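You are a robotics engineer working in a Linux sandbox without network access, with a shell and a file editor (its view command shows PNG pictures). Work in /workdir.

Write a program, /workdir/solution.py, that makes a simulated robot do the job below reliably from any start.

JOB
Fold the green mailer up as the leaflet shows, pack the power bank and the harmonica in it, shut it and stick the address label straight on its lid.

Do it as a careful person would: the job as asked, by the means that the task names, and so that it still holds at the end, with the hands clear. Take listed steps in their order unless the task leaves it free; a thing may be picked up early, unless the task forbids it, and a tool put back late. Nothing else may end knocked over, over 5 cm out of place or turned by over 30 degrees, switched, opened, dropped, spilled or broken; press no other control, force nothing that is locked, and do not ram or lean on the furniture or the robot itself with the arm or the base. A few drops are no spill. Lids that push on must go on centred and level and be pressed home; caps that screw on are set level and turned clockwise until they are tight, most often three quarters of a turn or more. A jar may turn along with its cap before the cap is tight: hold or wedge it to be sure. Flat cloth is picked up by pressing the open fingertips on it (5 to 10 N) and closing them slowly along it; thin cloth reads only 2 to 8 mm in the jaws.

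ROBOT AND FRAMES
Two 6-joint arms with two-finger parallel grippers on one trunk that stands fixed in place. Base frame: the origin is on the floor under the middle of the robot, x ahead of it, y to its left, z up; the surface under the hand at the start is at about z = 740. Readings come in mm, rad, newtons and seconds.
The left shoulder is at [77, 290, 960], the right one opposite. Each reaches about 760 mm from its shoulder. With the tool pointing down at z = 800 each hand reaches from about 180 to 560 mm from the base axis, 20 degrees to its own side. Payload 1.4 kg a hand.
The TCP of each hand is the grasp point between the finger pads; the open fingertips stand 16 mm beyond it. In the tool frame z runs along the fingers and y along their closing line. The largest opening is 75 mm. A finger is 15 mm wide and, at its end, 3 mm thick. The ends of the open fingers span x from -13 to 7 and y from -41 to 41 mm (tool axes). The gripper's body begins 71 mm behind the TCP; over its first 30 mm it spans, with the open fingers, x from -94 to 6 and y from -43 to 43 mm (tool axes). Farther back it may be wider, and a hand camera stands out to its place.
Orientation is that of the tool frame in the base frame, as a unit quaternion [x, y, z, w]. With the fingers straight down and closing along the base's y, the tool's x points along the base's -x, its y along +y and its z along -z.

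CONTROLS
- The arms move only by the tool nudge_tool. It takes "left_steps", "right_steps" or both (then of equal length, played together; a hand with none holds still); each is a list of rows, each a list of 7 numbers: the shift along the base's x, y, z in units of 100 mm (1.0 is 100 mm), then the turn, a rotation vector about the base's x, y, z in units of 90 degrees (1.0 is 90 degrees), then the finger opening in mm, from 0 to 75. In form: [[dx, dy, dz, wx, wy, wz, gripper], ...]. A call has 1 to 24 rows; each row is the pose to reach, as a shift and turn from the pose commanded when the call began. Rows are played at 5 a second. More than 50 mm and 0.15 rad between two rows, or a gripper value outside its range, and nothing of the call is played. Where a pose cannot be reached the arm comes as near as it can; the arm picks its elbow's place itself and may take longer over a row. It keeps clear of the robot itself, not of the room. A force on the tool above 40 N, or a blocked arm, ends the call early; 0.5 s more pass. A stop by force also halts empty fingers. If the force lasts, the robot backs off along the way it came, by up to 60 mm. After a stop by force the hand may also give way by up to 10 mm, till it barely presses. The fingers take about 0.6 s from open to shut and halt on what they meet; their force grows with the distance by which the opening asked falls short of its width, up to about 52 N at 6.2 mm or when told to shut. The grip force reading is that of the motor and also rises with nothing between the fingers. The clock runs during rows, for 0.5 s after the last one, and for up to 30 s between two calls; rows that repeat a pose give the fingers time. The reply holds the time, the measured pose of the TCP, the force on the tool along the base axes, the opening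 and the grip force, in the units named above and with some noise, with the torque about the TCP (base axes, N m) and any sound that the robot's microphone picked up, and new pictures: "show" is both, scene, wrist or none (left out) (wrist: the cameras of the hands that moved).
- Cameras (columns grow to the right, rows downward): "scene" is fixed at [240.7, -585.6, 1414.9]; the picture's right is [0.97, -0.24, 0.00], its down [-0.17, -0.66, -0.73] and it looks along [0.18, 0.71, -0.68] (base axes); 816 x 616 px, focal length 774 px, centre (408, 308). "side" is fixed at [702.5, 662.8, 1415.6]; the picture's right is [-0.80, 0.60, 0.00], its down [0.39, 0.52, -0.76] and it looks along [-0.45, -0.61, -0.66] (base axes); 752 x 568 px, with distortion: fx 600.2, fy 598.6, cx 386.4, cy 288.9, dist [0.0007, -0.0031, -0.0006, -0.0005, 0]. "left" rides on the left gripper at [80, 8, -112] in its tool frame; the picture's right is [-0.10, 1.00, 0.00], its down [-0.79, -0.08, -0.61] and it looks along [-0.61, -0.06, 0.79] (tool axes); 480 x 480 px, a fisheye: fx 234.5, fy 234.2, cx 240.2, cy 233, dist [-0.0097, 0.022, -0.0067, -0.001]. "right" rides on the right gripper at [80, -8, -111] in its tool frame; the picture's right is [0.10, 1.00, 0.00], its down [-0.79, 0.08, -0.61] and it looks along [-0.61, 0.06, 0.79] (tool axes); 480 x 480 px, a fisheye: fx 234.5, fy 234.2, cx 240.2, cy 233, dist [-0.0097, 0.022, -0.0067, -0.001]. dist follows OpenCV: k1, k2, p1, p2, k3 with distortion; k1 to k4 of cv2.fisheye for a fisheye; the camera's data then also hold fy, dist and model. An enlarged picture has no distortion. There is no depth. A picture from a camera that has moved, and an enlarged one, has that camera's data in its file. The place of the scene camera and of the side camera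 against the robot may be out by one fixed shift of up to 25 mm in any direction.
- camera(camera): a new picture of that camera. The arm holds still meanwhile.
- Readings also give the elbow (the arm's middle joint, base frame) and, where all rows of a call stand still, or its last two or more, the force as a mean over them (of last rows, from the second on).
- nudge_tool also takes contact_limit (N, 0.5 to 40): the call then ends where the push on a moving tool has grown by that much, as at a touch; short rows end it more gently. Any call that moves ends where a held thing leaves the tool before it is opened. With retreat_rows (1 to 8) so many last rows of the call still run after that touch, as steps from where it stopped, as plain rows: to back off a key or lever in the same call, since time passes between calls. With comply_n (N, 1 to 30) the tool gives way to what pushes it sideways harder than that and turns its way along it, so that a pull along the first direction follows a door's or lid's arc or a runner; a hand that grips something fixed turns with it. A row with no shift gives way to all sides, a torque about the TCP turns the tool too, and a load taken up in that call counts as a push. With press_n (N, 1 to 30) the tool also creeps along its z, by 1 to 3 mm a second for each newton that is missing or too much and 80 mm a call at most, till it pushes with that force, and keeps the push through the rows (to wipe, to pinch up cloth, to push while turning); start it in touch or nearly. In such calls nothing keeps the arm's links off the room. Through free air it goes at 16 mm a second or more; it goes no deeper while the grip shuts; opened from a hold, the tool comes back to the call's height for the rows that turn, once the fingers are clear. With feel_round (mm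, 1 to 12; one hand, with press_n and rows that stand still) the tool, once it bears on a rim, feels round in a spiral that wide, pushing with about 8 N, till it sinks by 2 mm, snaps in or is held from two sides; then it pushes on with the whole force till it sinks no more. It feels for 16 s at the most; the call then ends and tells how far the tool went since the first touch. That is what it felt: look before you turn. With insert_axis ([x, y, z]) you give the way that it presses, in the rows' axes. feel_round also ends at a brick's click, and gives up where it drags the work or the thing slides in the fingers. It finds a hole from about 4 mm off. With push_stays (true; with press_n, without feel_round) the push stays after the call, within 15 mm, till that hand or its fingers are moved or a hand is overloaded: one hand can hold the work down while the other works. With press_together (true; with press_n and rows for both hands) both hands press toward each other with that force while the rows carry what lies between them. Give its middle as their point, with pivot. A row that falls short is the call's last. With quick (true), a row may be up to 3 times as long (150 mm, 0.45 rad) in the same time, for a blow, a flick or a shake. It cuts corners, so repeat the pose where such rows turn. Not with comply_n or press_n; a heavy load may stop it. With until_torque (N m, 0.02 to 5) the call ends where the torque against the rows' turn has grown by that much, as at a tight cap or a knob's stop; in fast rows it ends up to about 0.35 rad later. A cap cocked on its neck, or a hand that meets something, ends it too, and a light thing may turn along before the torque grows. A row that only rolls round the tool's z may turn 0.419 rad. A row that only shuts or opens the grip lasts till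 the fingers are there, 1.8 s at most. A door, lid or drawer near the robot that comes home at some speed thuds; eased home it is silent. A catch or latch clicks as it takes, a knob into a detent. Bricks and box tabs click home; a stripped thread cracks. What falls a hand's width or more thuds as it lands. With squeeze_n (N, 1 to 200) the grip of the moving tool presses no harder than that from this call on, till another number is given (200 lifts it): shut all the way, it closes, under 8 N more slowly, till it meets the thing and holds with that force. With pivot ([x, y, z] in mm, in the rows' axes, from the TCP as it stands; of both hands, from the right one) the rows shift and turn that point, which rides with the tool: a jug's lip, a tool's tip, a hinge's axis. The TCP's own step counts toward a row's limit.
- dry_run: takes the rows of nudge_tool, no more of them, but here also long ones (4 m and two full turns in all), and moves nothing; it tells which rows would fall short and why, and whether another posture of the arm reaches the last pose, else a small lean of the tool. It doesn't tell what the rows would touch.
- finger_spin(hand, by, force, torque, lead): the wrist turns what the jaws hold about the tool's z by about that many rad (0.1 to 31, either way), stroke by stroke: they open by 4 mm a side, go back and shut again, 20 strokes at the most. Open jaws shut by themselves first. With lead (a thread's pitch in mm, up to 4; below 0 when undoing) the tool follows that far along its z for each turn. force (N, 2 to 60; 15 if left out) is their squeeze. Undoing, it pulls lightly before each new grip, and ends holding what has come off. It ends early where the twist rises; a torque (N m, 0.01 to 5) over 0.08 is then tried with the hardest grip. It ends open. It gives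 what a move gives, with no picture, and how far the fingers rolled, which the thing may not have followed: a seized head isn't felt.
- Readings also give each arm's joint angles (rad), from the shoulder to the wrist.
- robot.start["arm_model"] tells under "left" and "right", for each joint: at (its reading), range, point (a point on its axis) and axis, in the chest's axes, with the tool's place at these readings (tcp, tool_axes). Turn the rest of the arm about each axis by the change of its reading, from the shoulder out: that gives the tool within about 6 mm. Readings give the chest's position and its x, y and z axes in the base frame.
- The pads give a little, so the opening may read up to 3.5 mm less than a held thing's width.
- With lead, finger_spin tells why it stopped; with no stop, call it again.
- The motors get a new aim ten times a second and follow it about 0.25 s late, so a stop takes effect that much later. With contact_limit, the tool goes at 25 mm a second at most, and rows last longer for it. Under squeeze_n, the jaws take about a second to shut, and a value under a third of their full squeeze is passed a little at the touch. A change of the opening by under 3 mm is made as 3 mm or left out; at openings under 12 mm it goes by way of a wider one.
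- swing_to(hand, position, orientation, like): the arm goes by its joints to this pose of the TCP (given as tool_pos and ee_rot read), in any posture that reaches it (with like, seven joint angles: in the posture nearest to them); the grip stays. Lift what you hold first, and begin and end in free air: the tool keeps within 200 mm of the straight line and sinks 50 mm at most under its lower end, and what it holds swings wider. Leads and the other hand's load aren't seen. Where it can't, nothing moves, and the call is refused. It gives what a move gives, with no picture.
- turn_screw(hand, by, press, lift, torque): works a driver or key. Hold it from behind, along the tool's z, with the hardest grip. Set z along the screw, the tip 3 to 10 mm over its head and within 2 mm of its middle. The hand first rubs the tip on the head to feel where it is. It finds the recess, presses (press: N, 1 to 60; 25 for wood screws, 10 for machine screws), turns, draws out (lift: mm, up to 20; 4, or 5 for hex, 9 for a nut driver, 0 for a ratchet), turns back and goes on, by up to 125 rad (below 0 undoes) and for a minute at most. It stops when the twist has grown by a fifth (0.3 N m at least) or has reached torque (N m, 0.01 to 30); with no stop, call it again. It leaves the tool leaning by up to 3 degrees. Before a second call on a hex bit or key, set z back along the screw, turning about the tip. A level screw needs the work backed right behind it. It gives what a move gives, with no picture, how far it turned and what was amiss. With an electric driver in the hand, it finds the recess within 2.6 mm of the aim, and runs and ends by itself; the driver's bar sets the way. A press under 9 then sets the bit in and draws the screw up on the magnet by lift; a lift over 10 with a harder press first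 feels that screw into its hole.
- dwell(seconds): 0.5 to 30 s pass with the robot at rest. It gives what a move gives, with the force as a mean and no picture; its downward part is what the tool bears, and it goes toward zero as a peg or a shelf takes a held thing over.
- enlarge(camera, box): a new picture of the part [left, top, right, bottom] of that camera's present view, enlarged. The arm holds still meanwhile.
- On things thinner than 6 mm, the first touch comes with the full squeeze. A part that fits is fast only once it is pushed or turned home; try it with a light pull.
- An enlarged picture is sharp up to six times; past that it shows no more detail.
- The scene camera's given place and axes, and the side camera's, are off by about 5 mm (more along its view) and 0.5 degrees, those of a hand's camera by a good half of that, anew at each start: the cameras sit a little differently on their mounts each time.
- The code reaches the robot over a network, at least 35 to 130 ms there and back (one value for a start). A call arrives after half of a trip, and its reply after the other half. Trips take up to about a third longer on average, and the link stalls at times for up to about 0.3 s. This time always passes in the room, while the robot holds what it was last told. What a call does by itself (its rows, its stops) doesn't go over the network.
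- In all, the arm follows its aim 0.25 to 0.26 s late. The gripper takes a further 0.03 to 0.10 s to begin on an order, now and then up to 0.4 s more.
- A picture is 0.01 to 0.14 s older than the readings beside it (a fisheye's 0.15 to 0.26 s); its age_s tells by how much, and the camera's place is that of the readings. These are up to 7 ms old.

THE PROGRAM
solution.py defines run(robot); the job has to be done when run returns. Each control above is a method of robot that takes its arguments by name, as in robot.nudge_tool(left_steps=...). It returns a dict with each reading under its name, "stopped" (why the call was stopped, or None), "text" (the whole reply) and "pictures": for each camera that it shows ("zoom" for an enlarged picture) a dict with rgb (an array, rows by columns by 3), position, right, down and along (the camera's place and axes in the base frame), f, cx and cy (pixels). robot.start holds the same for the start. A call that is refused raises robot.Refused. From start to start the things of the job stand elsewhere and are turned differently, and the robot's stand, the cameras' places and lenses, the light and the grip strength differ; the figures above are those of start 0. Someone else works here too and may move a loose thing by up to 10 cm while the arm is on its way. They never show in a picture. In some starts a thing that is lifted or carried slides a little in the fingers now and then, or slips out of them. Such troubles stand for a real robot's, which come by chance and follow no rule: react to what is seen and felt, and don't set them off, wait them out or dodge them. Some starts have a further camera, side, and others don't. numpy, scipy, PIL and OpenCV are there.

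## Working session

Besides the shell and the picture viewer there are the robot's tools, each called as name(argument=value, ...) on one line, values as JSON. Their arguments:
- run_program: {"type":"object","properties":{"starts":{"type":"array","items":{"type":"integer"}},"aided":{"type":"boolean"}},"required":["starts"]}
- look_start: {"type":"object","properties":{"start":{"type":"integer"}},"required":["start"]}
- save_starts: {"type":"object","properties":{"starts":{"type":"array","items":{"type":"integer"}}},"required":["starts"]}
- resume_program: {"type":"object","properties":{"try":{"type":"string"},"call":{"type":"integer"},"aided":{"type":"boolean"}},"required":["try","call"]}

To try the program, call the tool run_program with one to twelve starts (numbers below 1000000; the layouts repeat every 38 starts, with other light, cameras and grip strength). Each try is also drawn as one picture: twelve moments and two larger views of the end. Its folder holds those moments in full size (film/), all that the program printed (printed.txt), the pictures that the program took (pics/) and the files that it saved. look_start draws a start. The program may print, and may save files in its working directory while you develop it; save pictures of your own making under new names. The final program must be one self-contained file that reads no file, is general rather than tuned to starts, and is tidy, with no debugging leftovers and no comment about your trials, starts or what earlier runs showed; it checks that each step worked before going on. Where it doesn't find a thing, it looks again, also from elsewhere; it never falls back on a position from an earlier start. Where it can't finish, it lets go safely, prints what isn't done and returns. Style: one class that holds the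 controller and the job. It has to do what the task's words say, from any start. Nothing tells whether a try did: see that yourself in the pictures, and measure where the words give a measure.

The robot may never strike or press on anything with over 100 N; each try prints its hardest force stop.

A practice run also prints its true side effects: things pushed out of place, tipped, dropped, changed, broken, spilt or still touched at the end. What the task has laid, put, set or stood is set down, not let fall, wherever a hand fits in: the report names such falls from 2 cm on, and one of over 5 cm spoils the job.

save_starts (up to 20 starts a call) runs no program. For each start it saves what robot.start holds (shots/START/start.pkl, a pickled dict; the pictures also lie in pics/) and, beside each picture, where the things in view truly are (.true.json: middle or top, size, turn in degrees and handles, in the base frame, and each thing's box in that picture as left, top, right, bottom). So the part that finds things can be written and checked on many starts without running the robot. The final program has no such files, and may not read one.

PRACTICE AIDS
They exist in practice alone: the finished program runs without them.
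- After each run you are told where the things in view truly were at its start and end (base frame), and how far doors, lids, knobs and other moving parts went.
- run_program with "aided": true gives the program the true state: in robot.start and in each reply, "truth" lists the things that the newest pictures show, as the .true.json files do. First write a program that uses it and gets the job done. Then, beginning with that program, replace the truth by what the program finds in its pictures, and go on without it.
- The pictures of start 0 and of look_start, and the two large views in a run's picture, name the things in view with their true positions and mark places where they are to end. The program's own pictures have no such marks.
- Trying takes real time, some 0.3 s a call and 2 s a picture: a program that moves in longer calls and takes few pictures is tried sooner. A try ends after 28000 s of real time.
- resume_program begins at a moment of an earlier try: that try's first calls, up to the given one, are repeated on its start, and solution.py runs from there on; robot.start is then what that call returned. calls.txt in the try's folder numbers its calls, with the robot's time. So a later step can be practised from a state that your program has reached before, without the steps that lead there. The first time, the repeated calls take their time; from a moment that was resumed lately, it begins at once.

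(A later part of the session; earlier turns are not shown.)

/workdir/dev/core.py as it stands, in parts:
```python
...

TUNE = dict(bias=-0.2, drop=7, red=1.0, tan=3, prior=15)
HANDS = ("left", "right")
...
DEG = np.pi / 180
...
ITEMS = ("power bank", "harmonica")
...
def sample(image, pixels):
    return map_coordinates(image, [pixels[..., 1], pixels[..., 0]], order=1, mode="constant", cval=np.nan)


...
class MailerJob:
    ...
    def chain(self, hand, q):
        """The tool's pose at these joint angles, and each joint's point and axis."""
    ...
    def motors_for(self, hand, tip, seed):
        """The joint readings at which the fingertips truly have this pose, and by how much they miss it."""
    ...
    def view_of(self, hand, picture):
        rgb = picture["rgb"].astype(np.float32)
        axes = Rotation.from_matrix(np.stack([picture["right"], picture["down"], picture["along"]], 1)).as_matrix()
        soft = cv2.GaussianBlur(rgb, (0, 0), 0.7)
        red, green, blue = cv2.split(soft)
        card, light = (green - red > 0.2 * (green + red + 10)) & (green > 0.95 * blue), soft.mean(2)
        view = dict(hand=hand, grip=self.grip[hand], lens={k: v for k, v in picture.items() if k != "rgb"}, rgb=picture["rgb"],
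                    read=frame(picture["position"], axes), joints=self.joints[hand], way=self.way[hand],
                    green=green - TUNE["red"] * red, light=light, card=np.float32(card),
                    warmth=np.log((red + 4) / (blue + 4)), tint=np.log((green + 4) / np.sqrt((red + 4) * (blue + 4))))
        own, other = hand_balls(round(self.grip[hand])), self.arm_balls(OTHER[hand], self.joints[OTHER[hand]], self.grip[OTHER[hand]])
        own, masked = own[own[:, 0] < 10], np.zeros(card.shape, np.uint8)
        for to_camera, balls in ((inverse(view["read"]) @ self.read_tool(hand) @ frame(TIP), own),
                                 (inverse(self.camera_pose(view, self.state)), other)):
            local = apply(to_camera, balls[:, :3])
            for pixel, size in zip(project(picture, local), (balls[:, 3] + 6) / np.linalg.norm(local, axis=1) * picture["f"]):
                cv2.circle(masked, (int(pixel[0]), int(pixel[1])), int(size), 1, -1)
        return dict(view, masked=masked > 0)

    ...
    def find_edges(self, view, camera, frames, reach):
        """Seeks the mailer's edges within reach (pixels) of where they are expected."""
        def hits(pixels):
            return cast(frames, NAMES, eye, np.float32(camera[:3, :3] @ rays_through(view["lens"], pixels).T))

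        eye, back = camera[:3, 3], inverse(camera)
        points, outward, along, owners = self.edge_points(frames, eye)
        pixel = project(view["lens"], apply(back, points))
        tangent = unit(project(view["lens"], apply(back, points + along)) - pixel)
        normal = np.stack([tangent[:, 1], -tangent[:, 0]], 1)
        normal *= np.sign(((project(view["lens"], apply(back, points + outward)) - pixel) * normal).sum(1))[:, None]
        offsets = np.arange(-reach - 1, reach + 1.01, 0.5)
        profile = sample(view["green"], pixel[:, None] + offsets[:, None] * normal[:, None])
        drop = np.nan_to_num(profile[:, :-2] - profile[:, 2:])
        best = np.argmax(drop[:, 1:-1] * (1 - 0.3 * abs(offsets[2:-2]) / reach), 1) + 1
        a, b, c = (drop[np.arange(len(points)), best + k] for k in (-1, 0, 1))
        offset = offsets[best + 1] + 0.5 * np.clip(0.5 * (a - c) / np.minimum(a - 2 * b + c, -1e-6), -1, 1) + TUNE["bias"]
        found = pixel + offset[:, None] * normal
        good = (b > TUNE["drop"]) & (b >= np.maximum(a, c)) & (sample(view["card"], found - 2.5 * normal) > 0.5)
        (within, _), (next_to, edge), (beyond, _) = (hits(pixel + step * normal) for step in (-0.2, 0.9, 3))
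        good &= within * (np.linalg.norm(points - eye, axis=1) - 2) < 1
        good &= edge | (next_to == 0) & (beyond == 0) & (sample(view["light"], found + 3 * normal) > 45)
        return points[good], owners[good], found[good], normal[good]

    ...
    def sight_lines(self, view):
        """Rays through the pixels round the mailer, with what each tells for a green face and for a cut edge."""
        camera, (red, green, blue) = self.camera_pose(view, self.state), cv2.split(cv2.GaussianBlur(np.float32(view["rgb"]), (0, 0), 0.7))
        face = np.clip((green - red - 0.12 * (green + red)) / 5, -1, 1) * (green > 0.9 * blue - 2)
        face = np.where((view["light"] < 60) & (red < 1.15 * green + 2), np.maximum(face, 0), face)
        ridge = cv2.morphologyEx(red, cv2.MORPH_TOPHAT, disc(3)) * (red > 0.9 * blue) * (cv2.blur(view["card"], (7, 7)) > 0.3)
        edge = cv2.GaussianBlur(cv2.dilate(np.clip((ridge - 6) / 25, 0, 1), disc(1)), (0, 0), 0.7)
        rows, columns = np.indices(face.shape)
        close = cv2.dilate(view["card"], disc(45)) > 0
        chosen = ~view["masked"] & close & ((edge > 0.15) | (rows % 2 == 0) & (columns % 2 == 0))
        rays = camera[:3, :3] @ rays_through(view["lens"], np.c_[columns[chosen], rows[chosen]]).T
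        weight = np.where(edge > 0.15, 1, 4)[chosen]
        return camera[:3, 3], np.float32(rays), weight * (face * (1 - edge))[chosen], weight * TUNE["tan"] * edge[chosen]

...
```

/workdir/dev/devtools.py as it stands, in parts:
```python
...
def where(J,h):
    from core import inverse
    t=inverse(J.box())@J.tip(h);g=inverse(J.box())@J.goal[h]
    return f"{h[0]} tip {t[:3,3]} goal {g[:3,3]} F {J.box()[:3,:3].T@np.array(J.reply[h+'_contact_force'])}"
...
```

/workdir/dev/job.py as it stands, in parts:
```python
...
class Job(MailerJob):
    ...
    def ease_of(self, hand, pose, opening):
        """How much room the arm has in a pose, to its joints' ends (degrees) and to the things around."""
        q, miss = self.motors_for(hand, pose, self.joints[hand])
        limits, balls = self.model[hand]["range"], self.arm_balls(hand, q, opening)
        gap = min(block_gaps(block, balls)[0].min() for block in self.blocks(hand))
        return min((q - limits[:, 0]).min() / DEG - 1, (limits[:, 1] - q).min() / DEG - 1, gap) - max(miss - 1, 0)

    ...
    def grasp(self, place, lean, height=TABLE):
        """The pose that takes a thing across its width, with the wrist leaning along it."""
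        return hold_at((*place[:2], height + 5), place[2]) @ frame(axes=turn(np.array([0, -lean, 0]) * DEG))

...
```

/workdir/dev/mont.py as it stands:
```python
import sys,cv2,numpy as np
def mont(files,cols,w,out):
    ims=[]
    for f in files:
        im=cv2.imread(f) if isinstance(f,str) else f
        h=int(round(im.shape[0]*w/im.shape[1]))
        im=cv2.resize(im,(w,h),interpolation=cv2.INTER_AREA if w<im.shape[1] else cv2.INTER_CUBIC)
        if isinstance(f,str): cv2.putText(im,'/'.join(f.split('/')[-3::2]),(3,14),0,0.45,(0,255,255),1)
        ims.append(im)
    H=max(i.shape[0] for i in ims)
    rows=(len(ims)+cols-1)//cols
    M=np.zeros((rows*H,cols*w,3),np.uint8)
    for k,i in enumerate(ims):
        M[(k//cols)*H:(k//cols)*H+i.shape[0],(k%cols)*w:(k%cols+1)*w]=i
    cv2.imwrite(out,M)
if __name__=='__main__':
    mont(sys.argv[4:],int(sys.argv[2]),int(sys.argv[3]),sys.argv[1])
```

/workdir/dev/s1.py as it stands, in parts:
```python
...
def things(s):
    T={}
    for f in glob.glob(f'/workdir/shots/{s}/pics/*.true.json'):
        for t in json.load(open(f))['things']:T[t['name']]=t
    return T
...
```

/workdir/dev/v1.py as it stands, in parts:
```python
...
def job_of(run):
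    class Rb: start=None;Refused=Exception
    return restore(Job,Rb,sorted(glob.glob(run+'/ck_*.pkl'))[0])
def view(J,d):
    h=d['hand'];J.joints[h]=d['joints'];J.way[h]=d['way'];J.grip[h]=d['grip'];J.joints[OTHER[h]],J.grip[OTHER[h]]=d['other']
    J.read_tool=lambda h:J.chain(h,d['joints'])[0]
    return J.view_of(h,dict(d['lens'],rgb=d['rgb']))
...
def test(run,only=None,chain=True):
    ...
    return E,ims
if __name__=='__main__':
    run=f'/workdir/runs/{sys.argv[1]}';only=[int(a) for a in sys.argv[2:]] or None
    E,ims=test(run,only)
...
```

View /workdir/view/a.png

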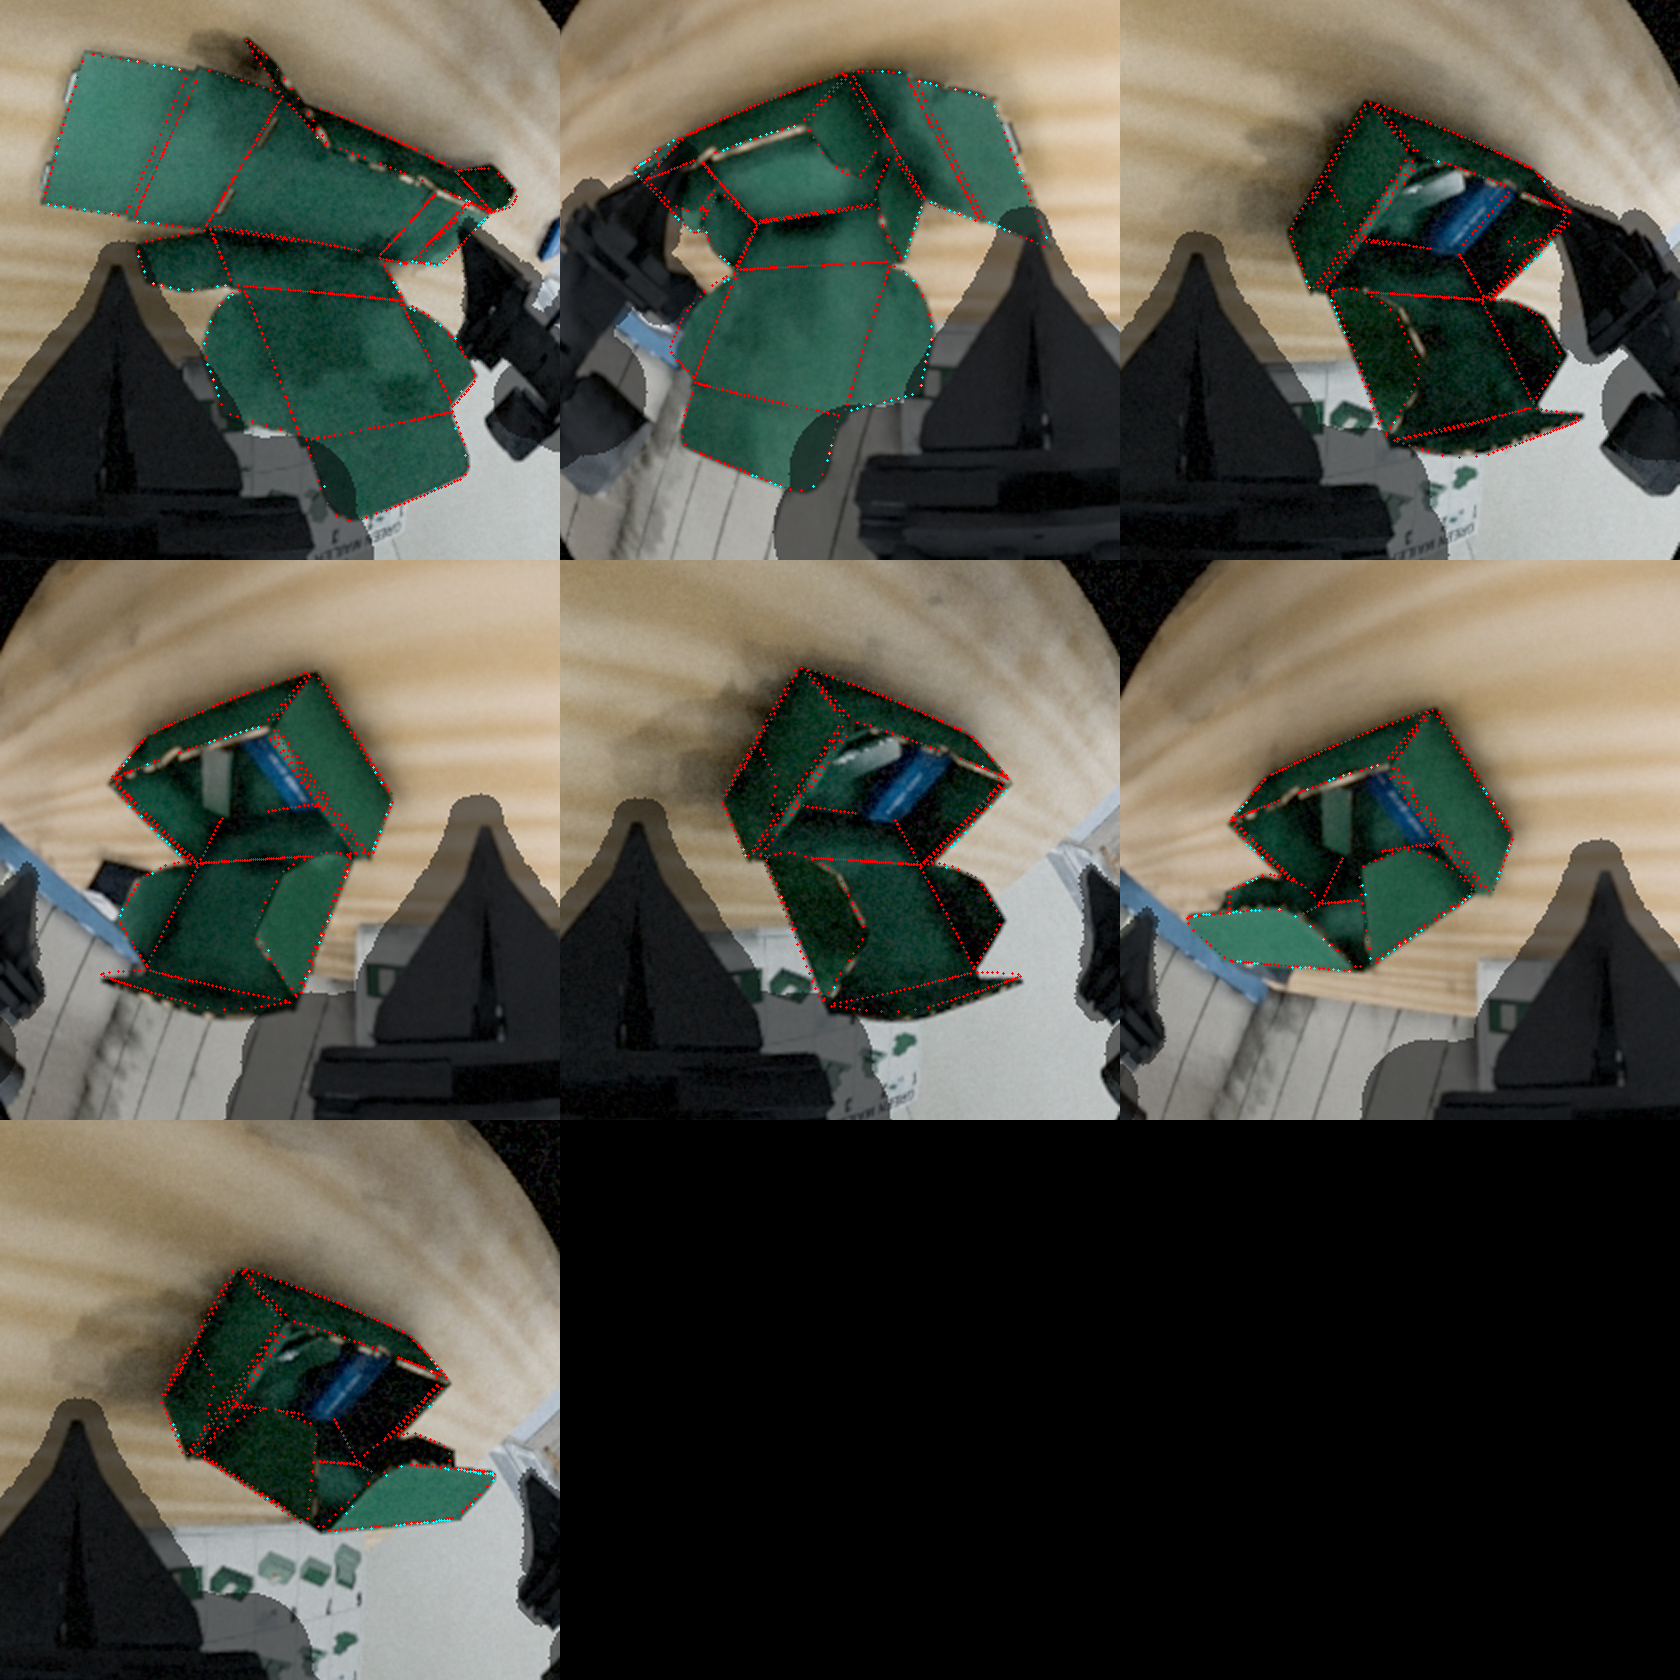

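```bash
cd /workdir; python - <<'E'
s=open('dev/core.py').read()
s=s.replace('''        card, light = (green - red > 0.2 * (green + red + 10)) & (green > 0.95 * blue), soft.mean(2)
''','''        card, light = (green - red > 0.2 * (green + red + 10)) & (green > 0.95 * blue), soft.mean(2)
        face = np.clip((green - red - 0.12 * (green + red)) / 5, -1, 1) * (green > 0.9 * blue - 2)
        face = np.where((light < 60) & (red < 1.15 * green + 2), np.maximum(face, 0), face)
''')
s=s.replace('green=green - TUNE["red"] * red, light=light, card=np.float32(card),','green=green - TUNE["red"] * red, light=light, card=np.float32(card), face=face,')
s=s.replace('''        face = np.clip((green - red - 0.12 * (green + red)) / 5, -1, 1) * (green > 0.9 * blue - 2)
        face = np.where((view["light"] < 60) & (red < 1.15 * green + 2), np.maximum(face, 0), face)
        ridge''','''        face = view["face"]
        ridge''')
s=s.replace('(sample(view["card"], found - 2.5 * normal) > 0.5)','(sample(view["face"], found - 2.5 * normal) > 0.05)\n        good &= sample(np.float32(view["masked"]), found + 3 * normal) * (sample(view["light"], found + 3 * normal) < 70) == 0')
s=s.replace(' & (sample(view["light"], found + 3 * normal) > 45)','')
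open('dev/core.py','w').write(s)
E
cat > dev/v2.py <<'E'
from v1 import *
import core
from multiprocessing import Pool
def one(a):
    run,t=a;core.TUNE.update(t);E,_=test('/workdir/runs/'+run)
    e=np.array([x[4] for x in E]);e=e[np.isfinite(e).all(1)];m=np.median(e,0)
    big=[(x[0],k,v) for x in E for k,v in x[5].items() if abs(v[0]-v[1])>10]
    seen={};[seen.setdefault(k,(n,k,v)) for n,k,v in big]
    return f"{run[9:]} med {m} rms {np.sqrt(((e-m)**2).mean(0))} max {abs(e-m).max(0)} pts {np.mean([c for x in E for c in x[3]]):.0f} bad4 {sum(len(x[5]) for x in E)} big {len(big)} {list(seen.values())}".replace("'","")
if __name__=='__main__':
    runs=sys.argv[1].split(',')
    with Pool(2) as p:
        for t in sys.argv[2:]:
            print(t);print('\n'.join(p.map(one,[(r if '_' in r else '063_start'+r,eval(f'dict({t})')) for r in runs])))
E
cd dev; export OMP_NUM_THREADS=1 OPENBLAS_NUM_THREADS=1; python v2.py 37,33,4,0 "red=1" "red=1.6" "red=2.2,drop=10"
```

```text
red=1
37 med [ 4.3 -1.7  0.0] rms [1.6 2.2 0.3] max [6.3 8.6 0.7] pts 73 bad4 79 big 5 [(607, Lwing, (46, 94))]
33 med [3.4 2.0 0.1] rms [2.6 2.5 0.4] max [10.7  7.2  0.9] pts 91 bad4 117 big 27 [(264, Lwing, (40, 19)), (477, Ltop, (90, 78)), (477, Linner, (90, 101)), (813, Rtop, (44, 94)), (813, Rinner, (53, 86))]
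4 med [ 1.3  1.6 -0.1] rms [1.5 2.1 0.3] max [3.9 6.9 0.9] pts 104 bad4 85 big 3 [(705, Lwing, (46, 94)), (705, Rwing, (45, 93))]
0 med [2.8 2.4 0.0] rms [2.7 2.1 0.4] max [13.1  6.4  1.3] pts 132 bad4 47 big 22 [(428, Linner, (11, 85)), (481, Rinner, (37, 2)), (481, Rtop, (24, 55)), (481, Rfrontear, (72, 87)), (487, Ltop, (109, 94))]
red=1.6
37 med [ 3.5 -1.7 -0.2] rms [1.6 1.7 0.2] max [6.1 4.2 0.9] pts 135 bad4 60 big 0 []
33 med [2.3 1.8 0.1] rms [2.5 2.3 0.3] max [10.3  7.0  0.8] pts 135 bad4 91 big 31 [(264, Lwing, (45, 19)), (281, front, (67, 93)), (281, Lfrontear, (-13, -37)), (281, Rfrontear, (-2, -37)), (477, Ltop, (90, 78)), (477, Linner, (90, 101)), (719, Rtop, (39, 94))]
4 med [ 0.6  1.9 -0.2] rms [1.5 1.9 0.3] max [3.9 6.3 0.7] pts 132 bad4 75 big 2 [(458, Rbackear, (-32, -21)), (753, Lwing, (83, 94))]
0 med [ 1.6  1.4 -0.0] rms [2.7 2.1 0.3] max [12.7  4.6  1.2] pts 154 bad4 48 big 16 [(481, Rinner, (34, 2)), (481, Ltop, (29, 94)), (481, Rtop, (25, 55)), (481, Rfrontear, (72, 87))]
red=2.2,drop=10
37 med [ 3.5 -1.6 -0.2] rms [1.6 1.6 0.2] max [6.2 4.2 0.9] pts 140 bad4 74 big 2 [(607, Lwing, (46, 94))]
33 med [2.1 1.9 0.1] rms [2.5 2.3 0.3] max [10.3  7.1  0.9] pts 138 bad4 104 big 31 [(264, Lwing, (46, 19)), (281, front, (68, 93)), (281, Lfrontear, (-15, -37)), (281, Rfrontear, (-2, -37)), (477, Ltop, (90, 78)), (477, Linner, (90, 101)), (719, Rtop, (47, 94)), (813, Rinner, (50, 86))]
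4 med [ 0.5  1.9 -0.1] rms [1.5 1.9 0.3] max [3.9 6.3 0.7] pts 138 bad4 81 big 4 [(458, Rbackear, (-32, -21)), (753, Linner, (0, 95))]
0 med [1.4 1.5 0.0] rms [2.7 2.2 0.3] max [12.3  4.6  1.2] pts 158 bad4 46 big 23 [(233, front, (69, 92)), (233, Lfrontear, (-12, -31)), (233, Rfrontear, (-1, -31)), (428, Linner, (11, 85)), (481, Rinner, (34, 2)), (481, Rtop, (25, 55)), (487, Ltop, (112, 94))]
```

```bash
cd /workdir; sed -i 's/TUNE = dict(bias=-0.2, drop=7, red=1.0/TUNE = dict(bias=-0.2, drop=8, red=1.6/' dev/core.py; cat > dev/v3.py <<'E'
from v1 import *
from mont import mont
ims=[]
for a in sys.argv[1:]:
    r,n=a.split(':');E,i=test('/workdir/runs/'+(r if '_' in r else '063_start'+r),[int(n)]);ims+=i
    for n,h,step,c,e,bad,t in E:print(r,n,h,step,c,e,str(bad).replace("'","").replace(' ',''))
mont(ims,3,520,'/workdir/view/a.png')
E
cd dev; python v3.py 33:264 33:281 0:481 37:607 
```

```text
33 264 r crease the front wall [94] [ 1.9  0.9 -0.1] {Lwing:(49,19)}
33 281 r crease the front wall [132] [ 1.1  3.5 -0.2] {Lfrontear:(-23,-37),Lwing:(72,19)}
0 481 lr latch the right side [150, 104] [ 0.7  1.4 -0.1] {Rinner:(37,2),Rtop:(23,55)}
37 607 lr fold the right wing [118, 123] [ 4.3 -1.8 -0.4] {}
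```

View /workdir/view/a.png

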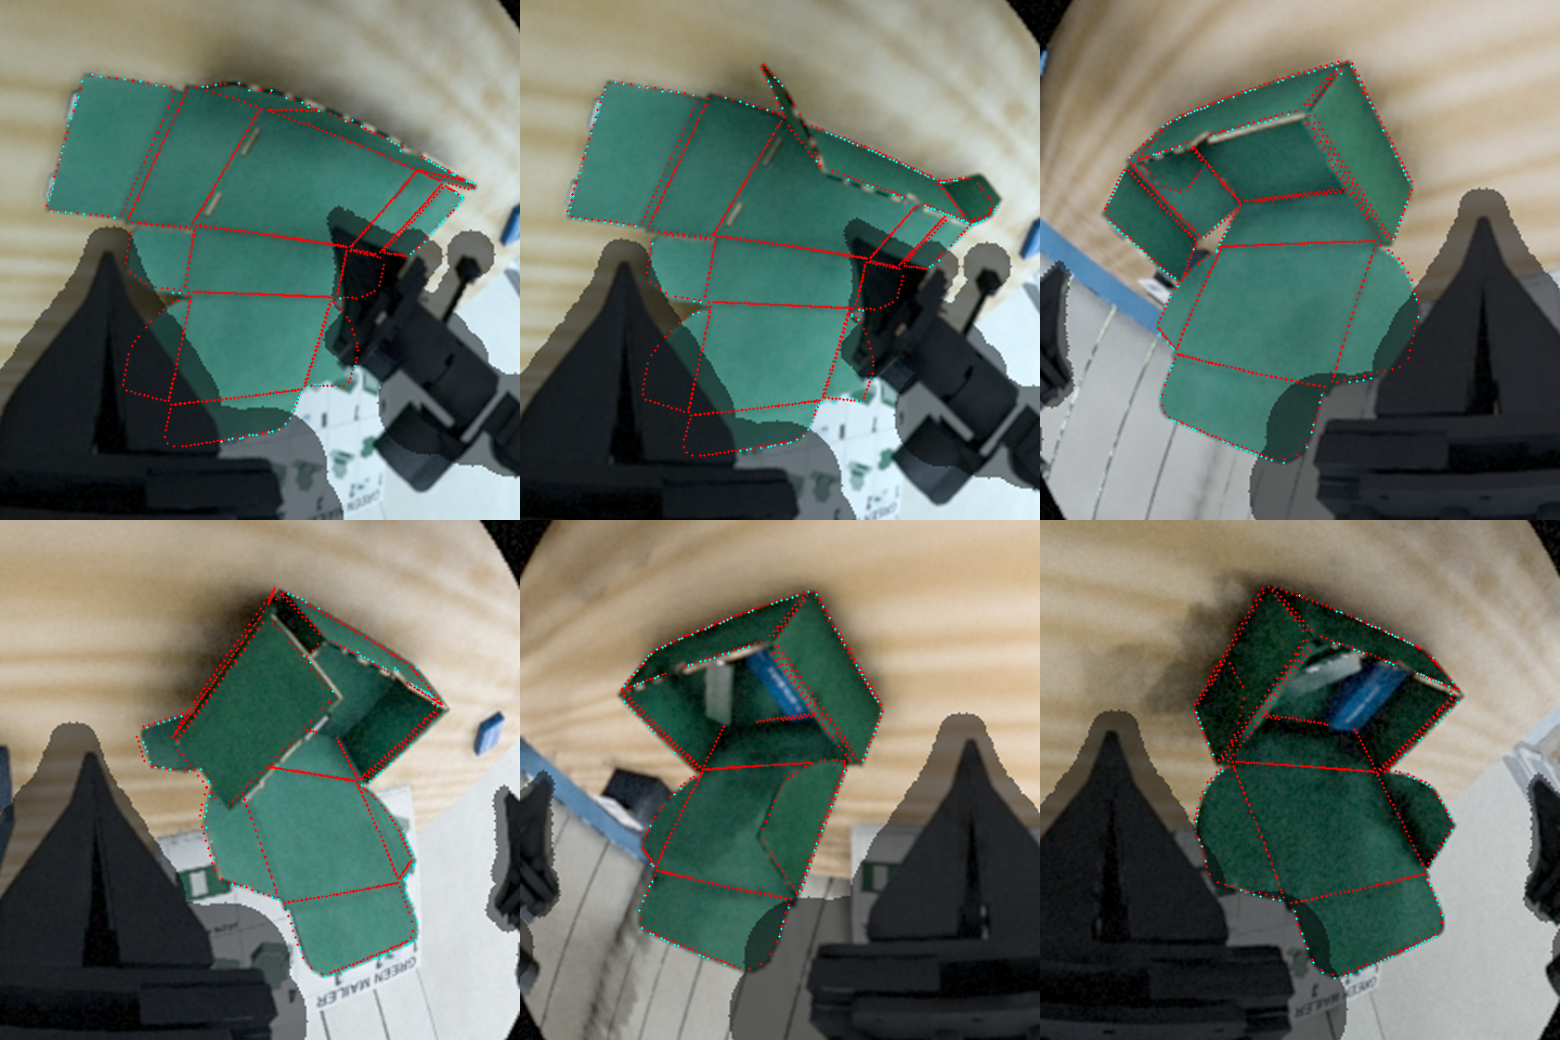

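```bash
cd /workdir; sed -n '/#446.*STEP latch the left/,/#477.*STEP/p' runs/063_start33/log.txt | tail -14 | cut -c1-250; echo; tail -12 runs/063_start9/log.txt | cut -c1-250; head -3 runs/063_start9/calls.txt | cut -c1-200; tail -22 runs/063_start9/calls.txt | cut -c1-170; for s in 33 37 4; do grep -A9 "rolled" runs/063_start$s/log.txt | grep -E "pinched|drawn|seated" | cut -c1-120; done
```

```text
     160.0 1.4 1.54 err [ 1.0 -3.7  1.1] {Linner:13,Ltop:62,Lwing:-2,Rbackear:84}
     180.0 -0.22 1.79 err [ 1.2 -3.8 -0.2] {Linner:12,Lwing:-2,Rbackear:84}
     200.0 2.69 1.75 err [-0.2 -0.5  2.7] {Linner:10,Ltop:99,Rbackear:84,Lwing:-2}
     220.0 4.73 2.23 err [0.8 0.5 4.7] {Linner:28,Ltop:100,Rbackear:84,Lwing:-2}
     240.0 3.68 3.08 err [0.3 0.8 3.7] {Linner:49,Ltop:99,Rbackear:84,Lwing:-2}
     260.0 6.55 3.75 err [-1.5  0.3  6.5] {Linner:80,Ltop:84,Rbackear:84,Lwing:-2}
     260.0 6.5 4.92 err [0.1 1.1 6.5] {Linner:81,Ltop:83,Rbackear:84,Lwing:-2}
     260.0 6.26 6.0 err [0.1 0.8 6.3] {Linner:81,Ltop:83,Rbackear:84,Lwing:-2}
#462 rolled err [0.1 0.8 6.3] {Linner:81,Ltop:83,Rbackear:84,Lwing:-2}
#463 t838 NOTE ['stopped in row 2 (left hand): the held thing left the tool; the commanded pose is now the measured one']
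#465 t839 NOTE ['stopped in row 2 (right hand): the force on the tool passed its limit at 40 N (the readings are from after the stop); the commande']
#465 t839 TROUBLE a hand met something
#477 see [392.0   3.0 -90.8] moved [1.0 1.0 0.2] {Ltop:78,Lwing:-2,Linner:101}
#477 t855 STEP raise the right side

#22 t45 plan left [400.0   0.0 -90.0] [345.0   0.0 -90.0] [395.0   0.0 -90.0] [395.0   0.0 -90.0] [390.0   0.0 -90.0] [np.float64(0.0), np.float64(0.1181640625), np.float64(0.0009765625), np.float64(0.0), np.float64(0.0009765625)]
#22 t45 route (0, 0) 33.5 0 0.78
#24 t56 power bank 0.87 [-0.8 -0.7 -0.9 -0.6  0.7  0.4  0.7  0.5]
  sight power bank 3.9 [-1.4  4.0  0.3]
#29 t61 power bank 0.8 [-0.7 -0.6 -0.6 -0.7  0.2  0.1  0.2  0.0]
  sight power bank 1.9 [-0.0  5.3  0.4]
#32 gripped 45.5 err [-0.9 -4.5 -9.8] {}
#32 t66 aside power bank [532.0 400.0  45.0]
#35 laid 45.5 err [-1.5 -2.1  2.1] {}
#36 t73 NOTE ['stopped in row 2 (left hand): the force on the tool passed its limit at 40 N (the readings are from after the stop); the commanded']
#46 t90 NOTE ["right hand out of reach, approached as far as the arm can: row 7 (row 7: the arm would meet the robot's body; short by 19.0 mm and"]
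END 46 90.0
1 1.5 s swing_to
2 2.5 s swing_to
3 5.1 s nudge_tool
25 58.2 s nudge_tool
26 59.2 s nudge_tool
27 60.2 s nudge_tool
28 61.2 s nudge_tool
29 61.2 s camera
30 63.1 s nudge_tool
31 64.9 s nudge_tool
32 66.1 s nudge_tool
33 69.1 s nudge_tool
34 70.3 s nudge_tool
35 71.9 s nudge_tool
36 72.8 s nudge_tool
37 74.2 s nudge_tool
38 75.3 s nudge_tool
39 77.1 s nudge_tool
40 78.3 s nudge_tool
41 82.2 s nudge_tool
42 83.6 s nudge_tool
43 84.8 s nudge_tool
44 86.8 s nudge_tool
45 88.0 s nudge_tool
46 90.0 s nudge_tool
#517 pinched 8.4 918.2 err [-0.8  1.8  0.4] {Rinner:106,Rtop:74,Linner:100,Ltop:79}
#518 drawn 10.6 2 err [-0.3 -0.7 -3.2] {Rinner:99,Rtop:81,Linner:100,Ltop:80}
#524 seated err [ 1.3 -0.2 -6.6] {Linner:100,Ltop:80}
#596 wing pinched 7.4 err [-1.0 -1.9  0.3] {Lwing:172,Ltop:80,Linner:99}
#627 wing pinched 7.7 err [1.1 1.0 1.7] {Rwing:172,Ltop:80,Linner:99}
#453 pinched 8.4 796.8 err [-0.4  2.8  1.8] {Linner:110,Ltop:70}
#454 drawn 42.3 0 err [ 1.1 -1.5  2.3] {Linner:110,Ltop:70}
#455 drawn 42.9 0 err [ 3.4 -4.9  0.2] {Linner:110,Ltop:70}
#458 pinched 8.4 804.8 err [0.3 1.4 0.5] {Linner:109,Ltop:71}
#459 drawn 11.7 2 err [ 0.7 -1.9 -2.0] {Linner:100,Ltop:80}
#465 seated err [ 0.3 -4.1 -8.4] {}
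#518 pinched 8.4 897.4 err [2.2 3.5 2.4] {Rinner:106,Rtop:74}
#519 drawn 10.7 2 err [ 3.4  0.4 -3.1] {Rinner:101,Rtop:80}
#525 seated err [ 3.1  0.7 -9.7] {Rwing:-5,lid:-3}
#597 wing pinched 12.8 err [-0.1  1.5  1.3] {Lwing:164}
#627 wing pinched 8.4 err [1.2 3.0 1.4] {Rwing:171}
#492 pinched 8.4 885.7 err [-0.3  1.9  0.5] {Linner:111,Ltop:69,Lwing:-3}
#493 drawn 12.4 2 err [-0.6 -3.6 -5.4] {Linner:100,Ltop:80,Lwing:-3}
#499 seated err [ 0.4 -5.0 -8.3] {Ltop:84,Linner:96,Lwing:-3}
#551 pinched 8.4 976.5 err [-2.1  1.4 -0.7] {Rinner:104,Rtop:76,Ltop:84,Rbackear:-70}
#552 drawn 12.0 2 err [-1.1 -1.4 -1.1] {Rinner:99,Rtop:81,Ltop:84,Rbackear:-70}
#558 seated err [-0.2 -4.6 -7.0] {Ltop:84}
#630 wing pinched 8.6 err [-1.8 -1.1  1.0] {Lwing:172,Ltop:84}
#661 wing pinched 9.7 err [-1.2  6.7  4.7] {Rwing:14,Ltop:84,lid:8,Rbackear:-71,Lwing:94} box(-1, -2, 0, 1)
#677 wing pinched 8.2 err [2.9 3.1 0.7] {Rwing:170,Ltop:84,lid:3,Rbackear:-70} box(-2, 2, 2, 0)
```

```bash
cd /workdir; ls runs/063_start9/ runs/063_start9/film; cat runs/063_start9/printed.txt | tail -5; cat > dev/t20.py <<'E'
from v1 import *
J=job_of('/workdir/runs/063_start9')
for flip in (0,180):
  for lean in (0,-25,25):
    p=J.grasp(np.array([532,400,45.+flip]),lean);q,miss=J.motors_for('left',p,np.array([0.5,0.5,1.5,0,1.5,0]))
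    t,pt,ax=J.chain('left',q);Jm=np.vstack([np.cross(ax,t[:3,3]-pt).T,ax.T])
    F=np.linalg.inv(Jm.T)[:3]*(FRICTION*STIFFNESS)
    print(flip,lean,round(miss,1),q/DEG,np.abs(F).sum(1),J.ease_of('left',p,72))
E
cd dev; python t20.py
```

```text
runs/063_start9/:
calls.txt
ck_46.pkl
film
film.png
log.txt
pics
printed.txt
solution.py
v

runs/063_start9/film:
00_0s.png
01_5s.png
02_16s.png
03_26s.png
04_37s.png
05_43s.png
06_56s.png
07_61s.png
08_69s.png
09_82s.png
10_88s.png
11_90s.png
Stopped: a hand met something. Not done: placing the flat mailer, folding its front and back, folding its sides, packing, shutting the lid, labelling.
0 0 14.1 [  -4.3   56.0   74.3   51.5   97.1 -115.1] [17.8  2.3  4.9] -11.22323685405838
0 -25 11.5 [   1.4   49.6   96.7   22.7  113.8 -115.1] [13.3  3.0  5.4] -8.629984027501576
0 25 18.4 [  -9.6   76.1   32.5   86.3   83.0 -115.1] [53.8 11.3  4.9] -16.12533321961452
180 0 0.0 [-14.9  72.6  39.5  68.0  89.0  32.7] [38.7 11.5  4.8] 18.95445971550738
180 -25 13.9 [-19.0  80.6  27.2  77.8  77.6  30.4] [71.0 28.0  4.8] -2.160782671666592
180 25 0.0 [ -9.7  47.8  89.4  21.9 103.2  35.2] [14.8  3.4  5.4] 65.12323466409109
```

View /workdir/runs/063_start9/film.png

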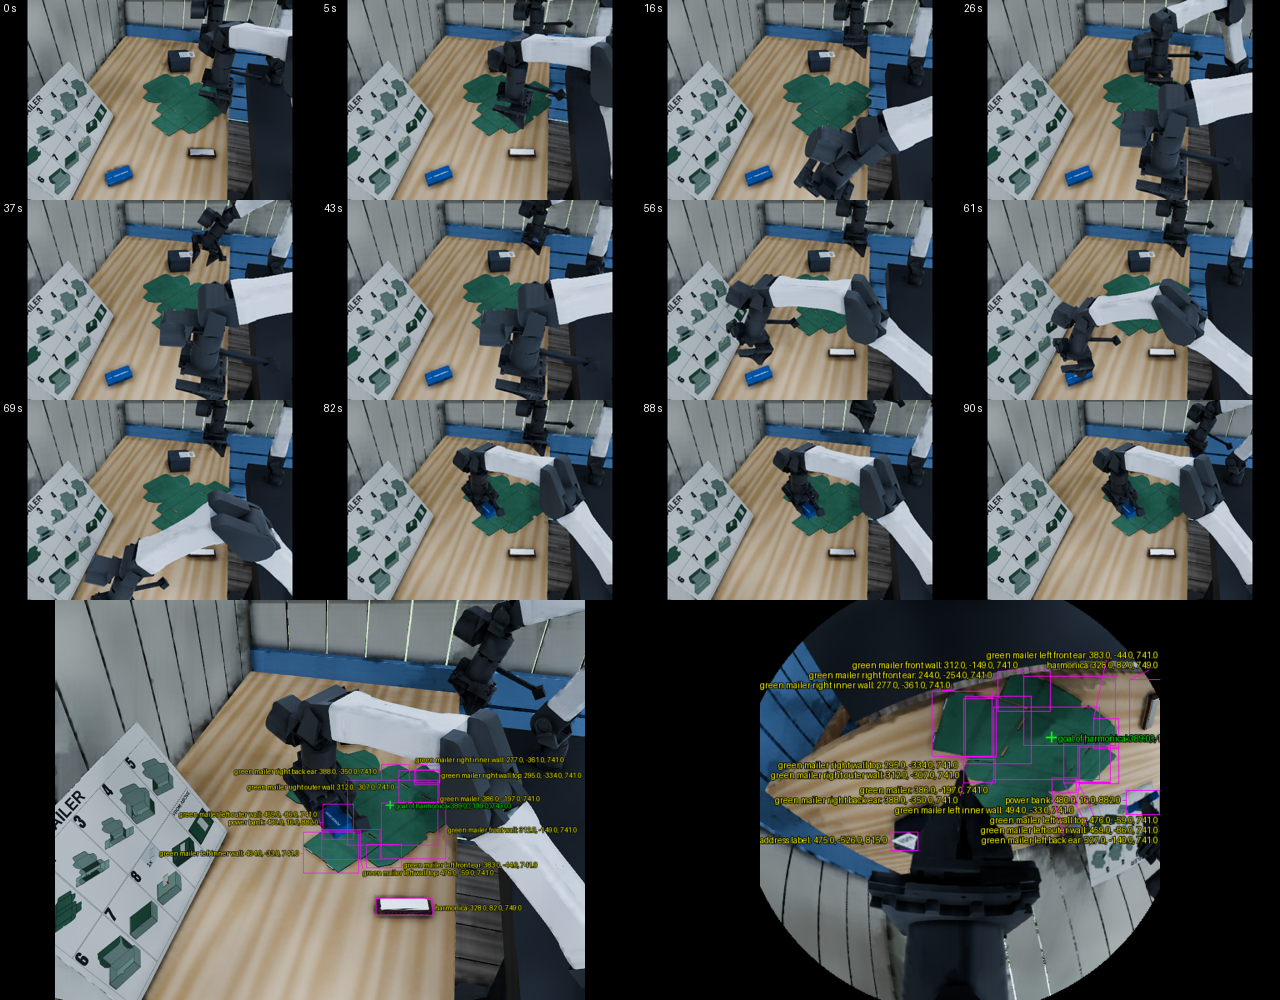

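```bash
cd /workdir; cat dev/s1.py | head -8; cat > dev/t20.py <<'E'
from v1 import *
from s1 import things
J=job_of('/workdir/runs/063_start9');J.obstacles={}
def info(h,p):
    q,miss=J.motors_for(h,p,np.array([0.,0.5,1.5,0,1.5,0]));l=J.model[h]['range']
    return q[2]/DEG,min((q-l[:,0]).min(),(l[:,1]-q).min())/DEG-max(0,miss-1)
for s in range(38):
    T=things(s)
    for n in ITEMS:
        t=T[n];pl=np.r_[t['centre'][:2],t['yaw']]
        r=[]
        for lean in (0,25,-25,40,-40):
            o=[(min(e-55,m),e) for flip in (0,180) for e,m in [info('left',J.grasp(pl+[0,0,flip],lean))]]
            r.append(max(o)[0])
        if max(r[:3])<12:print(s,n,pl,round(np.hypot(pl[0]-77,pl[1]-290)),np.round(r))
E
cd dev; python t20.py
```

```text
from core import *
from devtools import *
import json,time
def things(s):
    T={}
    for f in glob.glob(f'/workdir/shots/{s}/pics/*.true.json'):
        for t in json.load(open(f))['things']:T[t['name']]=t
    return T
9 power bank [598.0 241.0  38.0] 523 [-14.0   5.0  -2.0  26.0  -2.0]
15 power bank [608.0 258.0  67.0] 532 [-41.0 -28.0 -13.0 -12.0 -12.0]
19 harmonica [ 605.0  251.0 -163.0] 529 [-41.0  10.0 -15.0  35.0 -15.0]
22 power bank [643.0 251.0 -94.0] 567 [-33.0 -27.0 -26.0 -31.0 -45.0]
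25 power bank [ 611.0  157.0 -101.0] 550 [-45.0 -29.0 -45.0 -47.0 -44.0]
27 harmonica [598.0 333.0 128.0] 523 [-14.0  -1.0   3.0  17.0   3.0]
28 power bank [601.0 233.0 -97.0] 527 [-35.0 -34.0 -50.0 -50.0 -27.0]
30 power bank [616.0 155.0 137.0] 556 [-25.0 -10.0 -14.0  22.0 -14.0]
33 harmonica [543.0 142.0  65.0] 489 [ -2.0  -1.0  -5.0  -3.0 -16.0]
34 power bank [ 645.0  212.0 -121.0] 573 [-28.0 -33.0 -34.0 -27.0 -41.0]
36 power bank [ 585.0  243.0 -139.0] 510 [-3.0 11.0  0.0 29.0  0.0]
```

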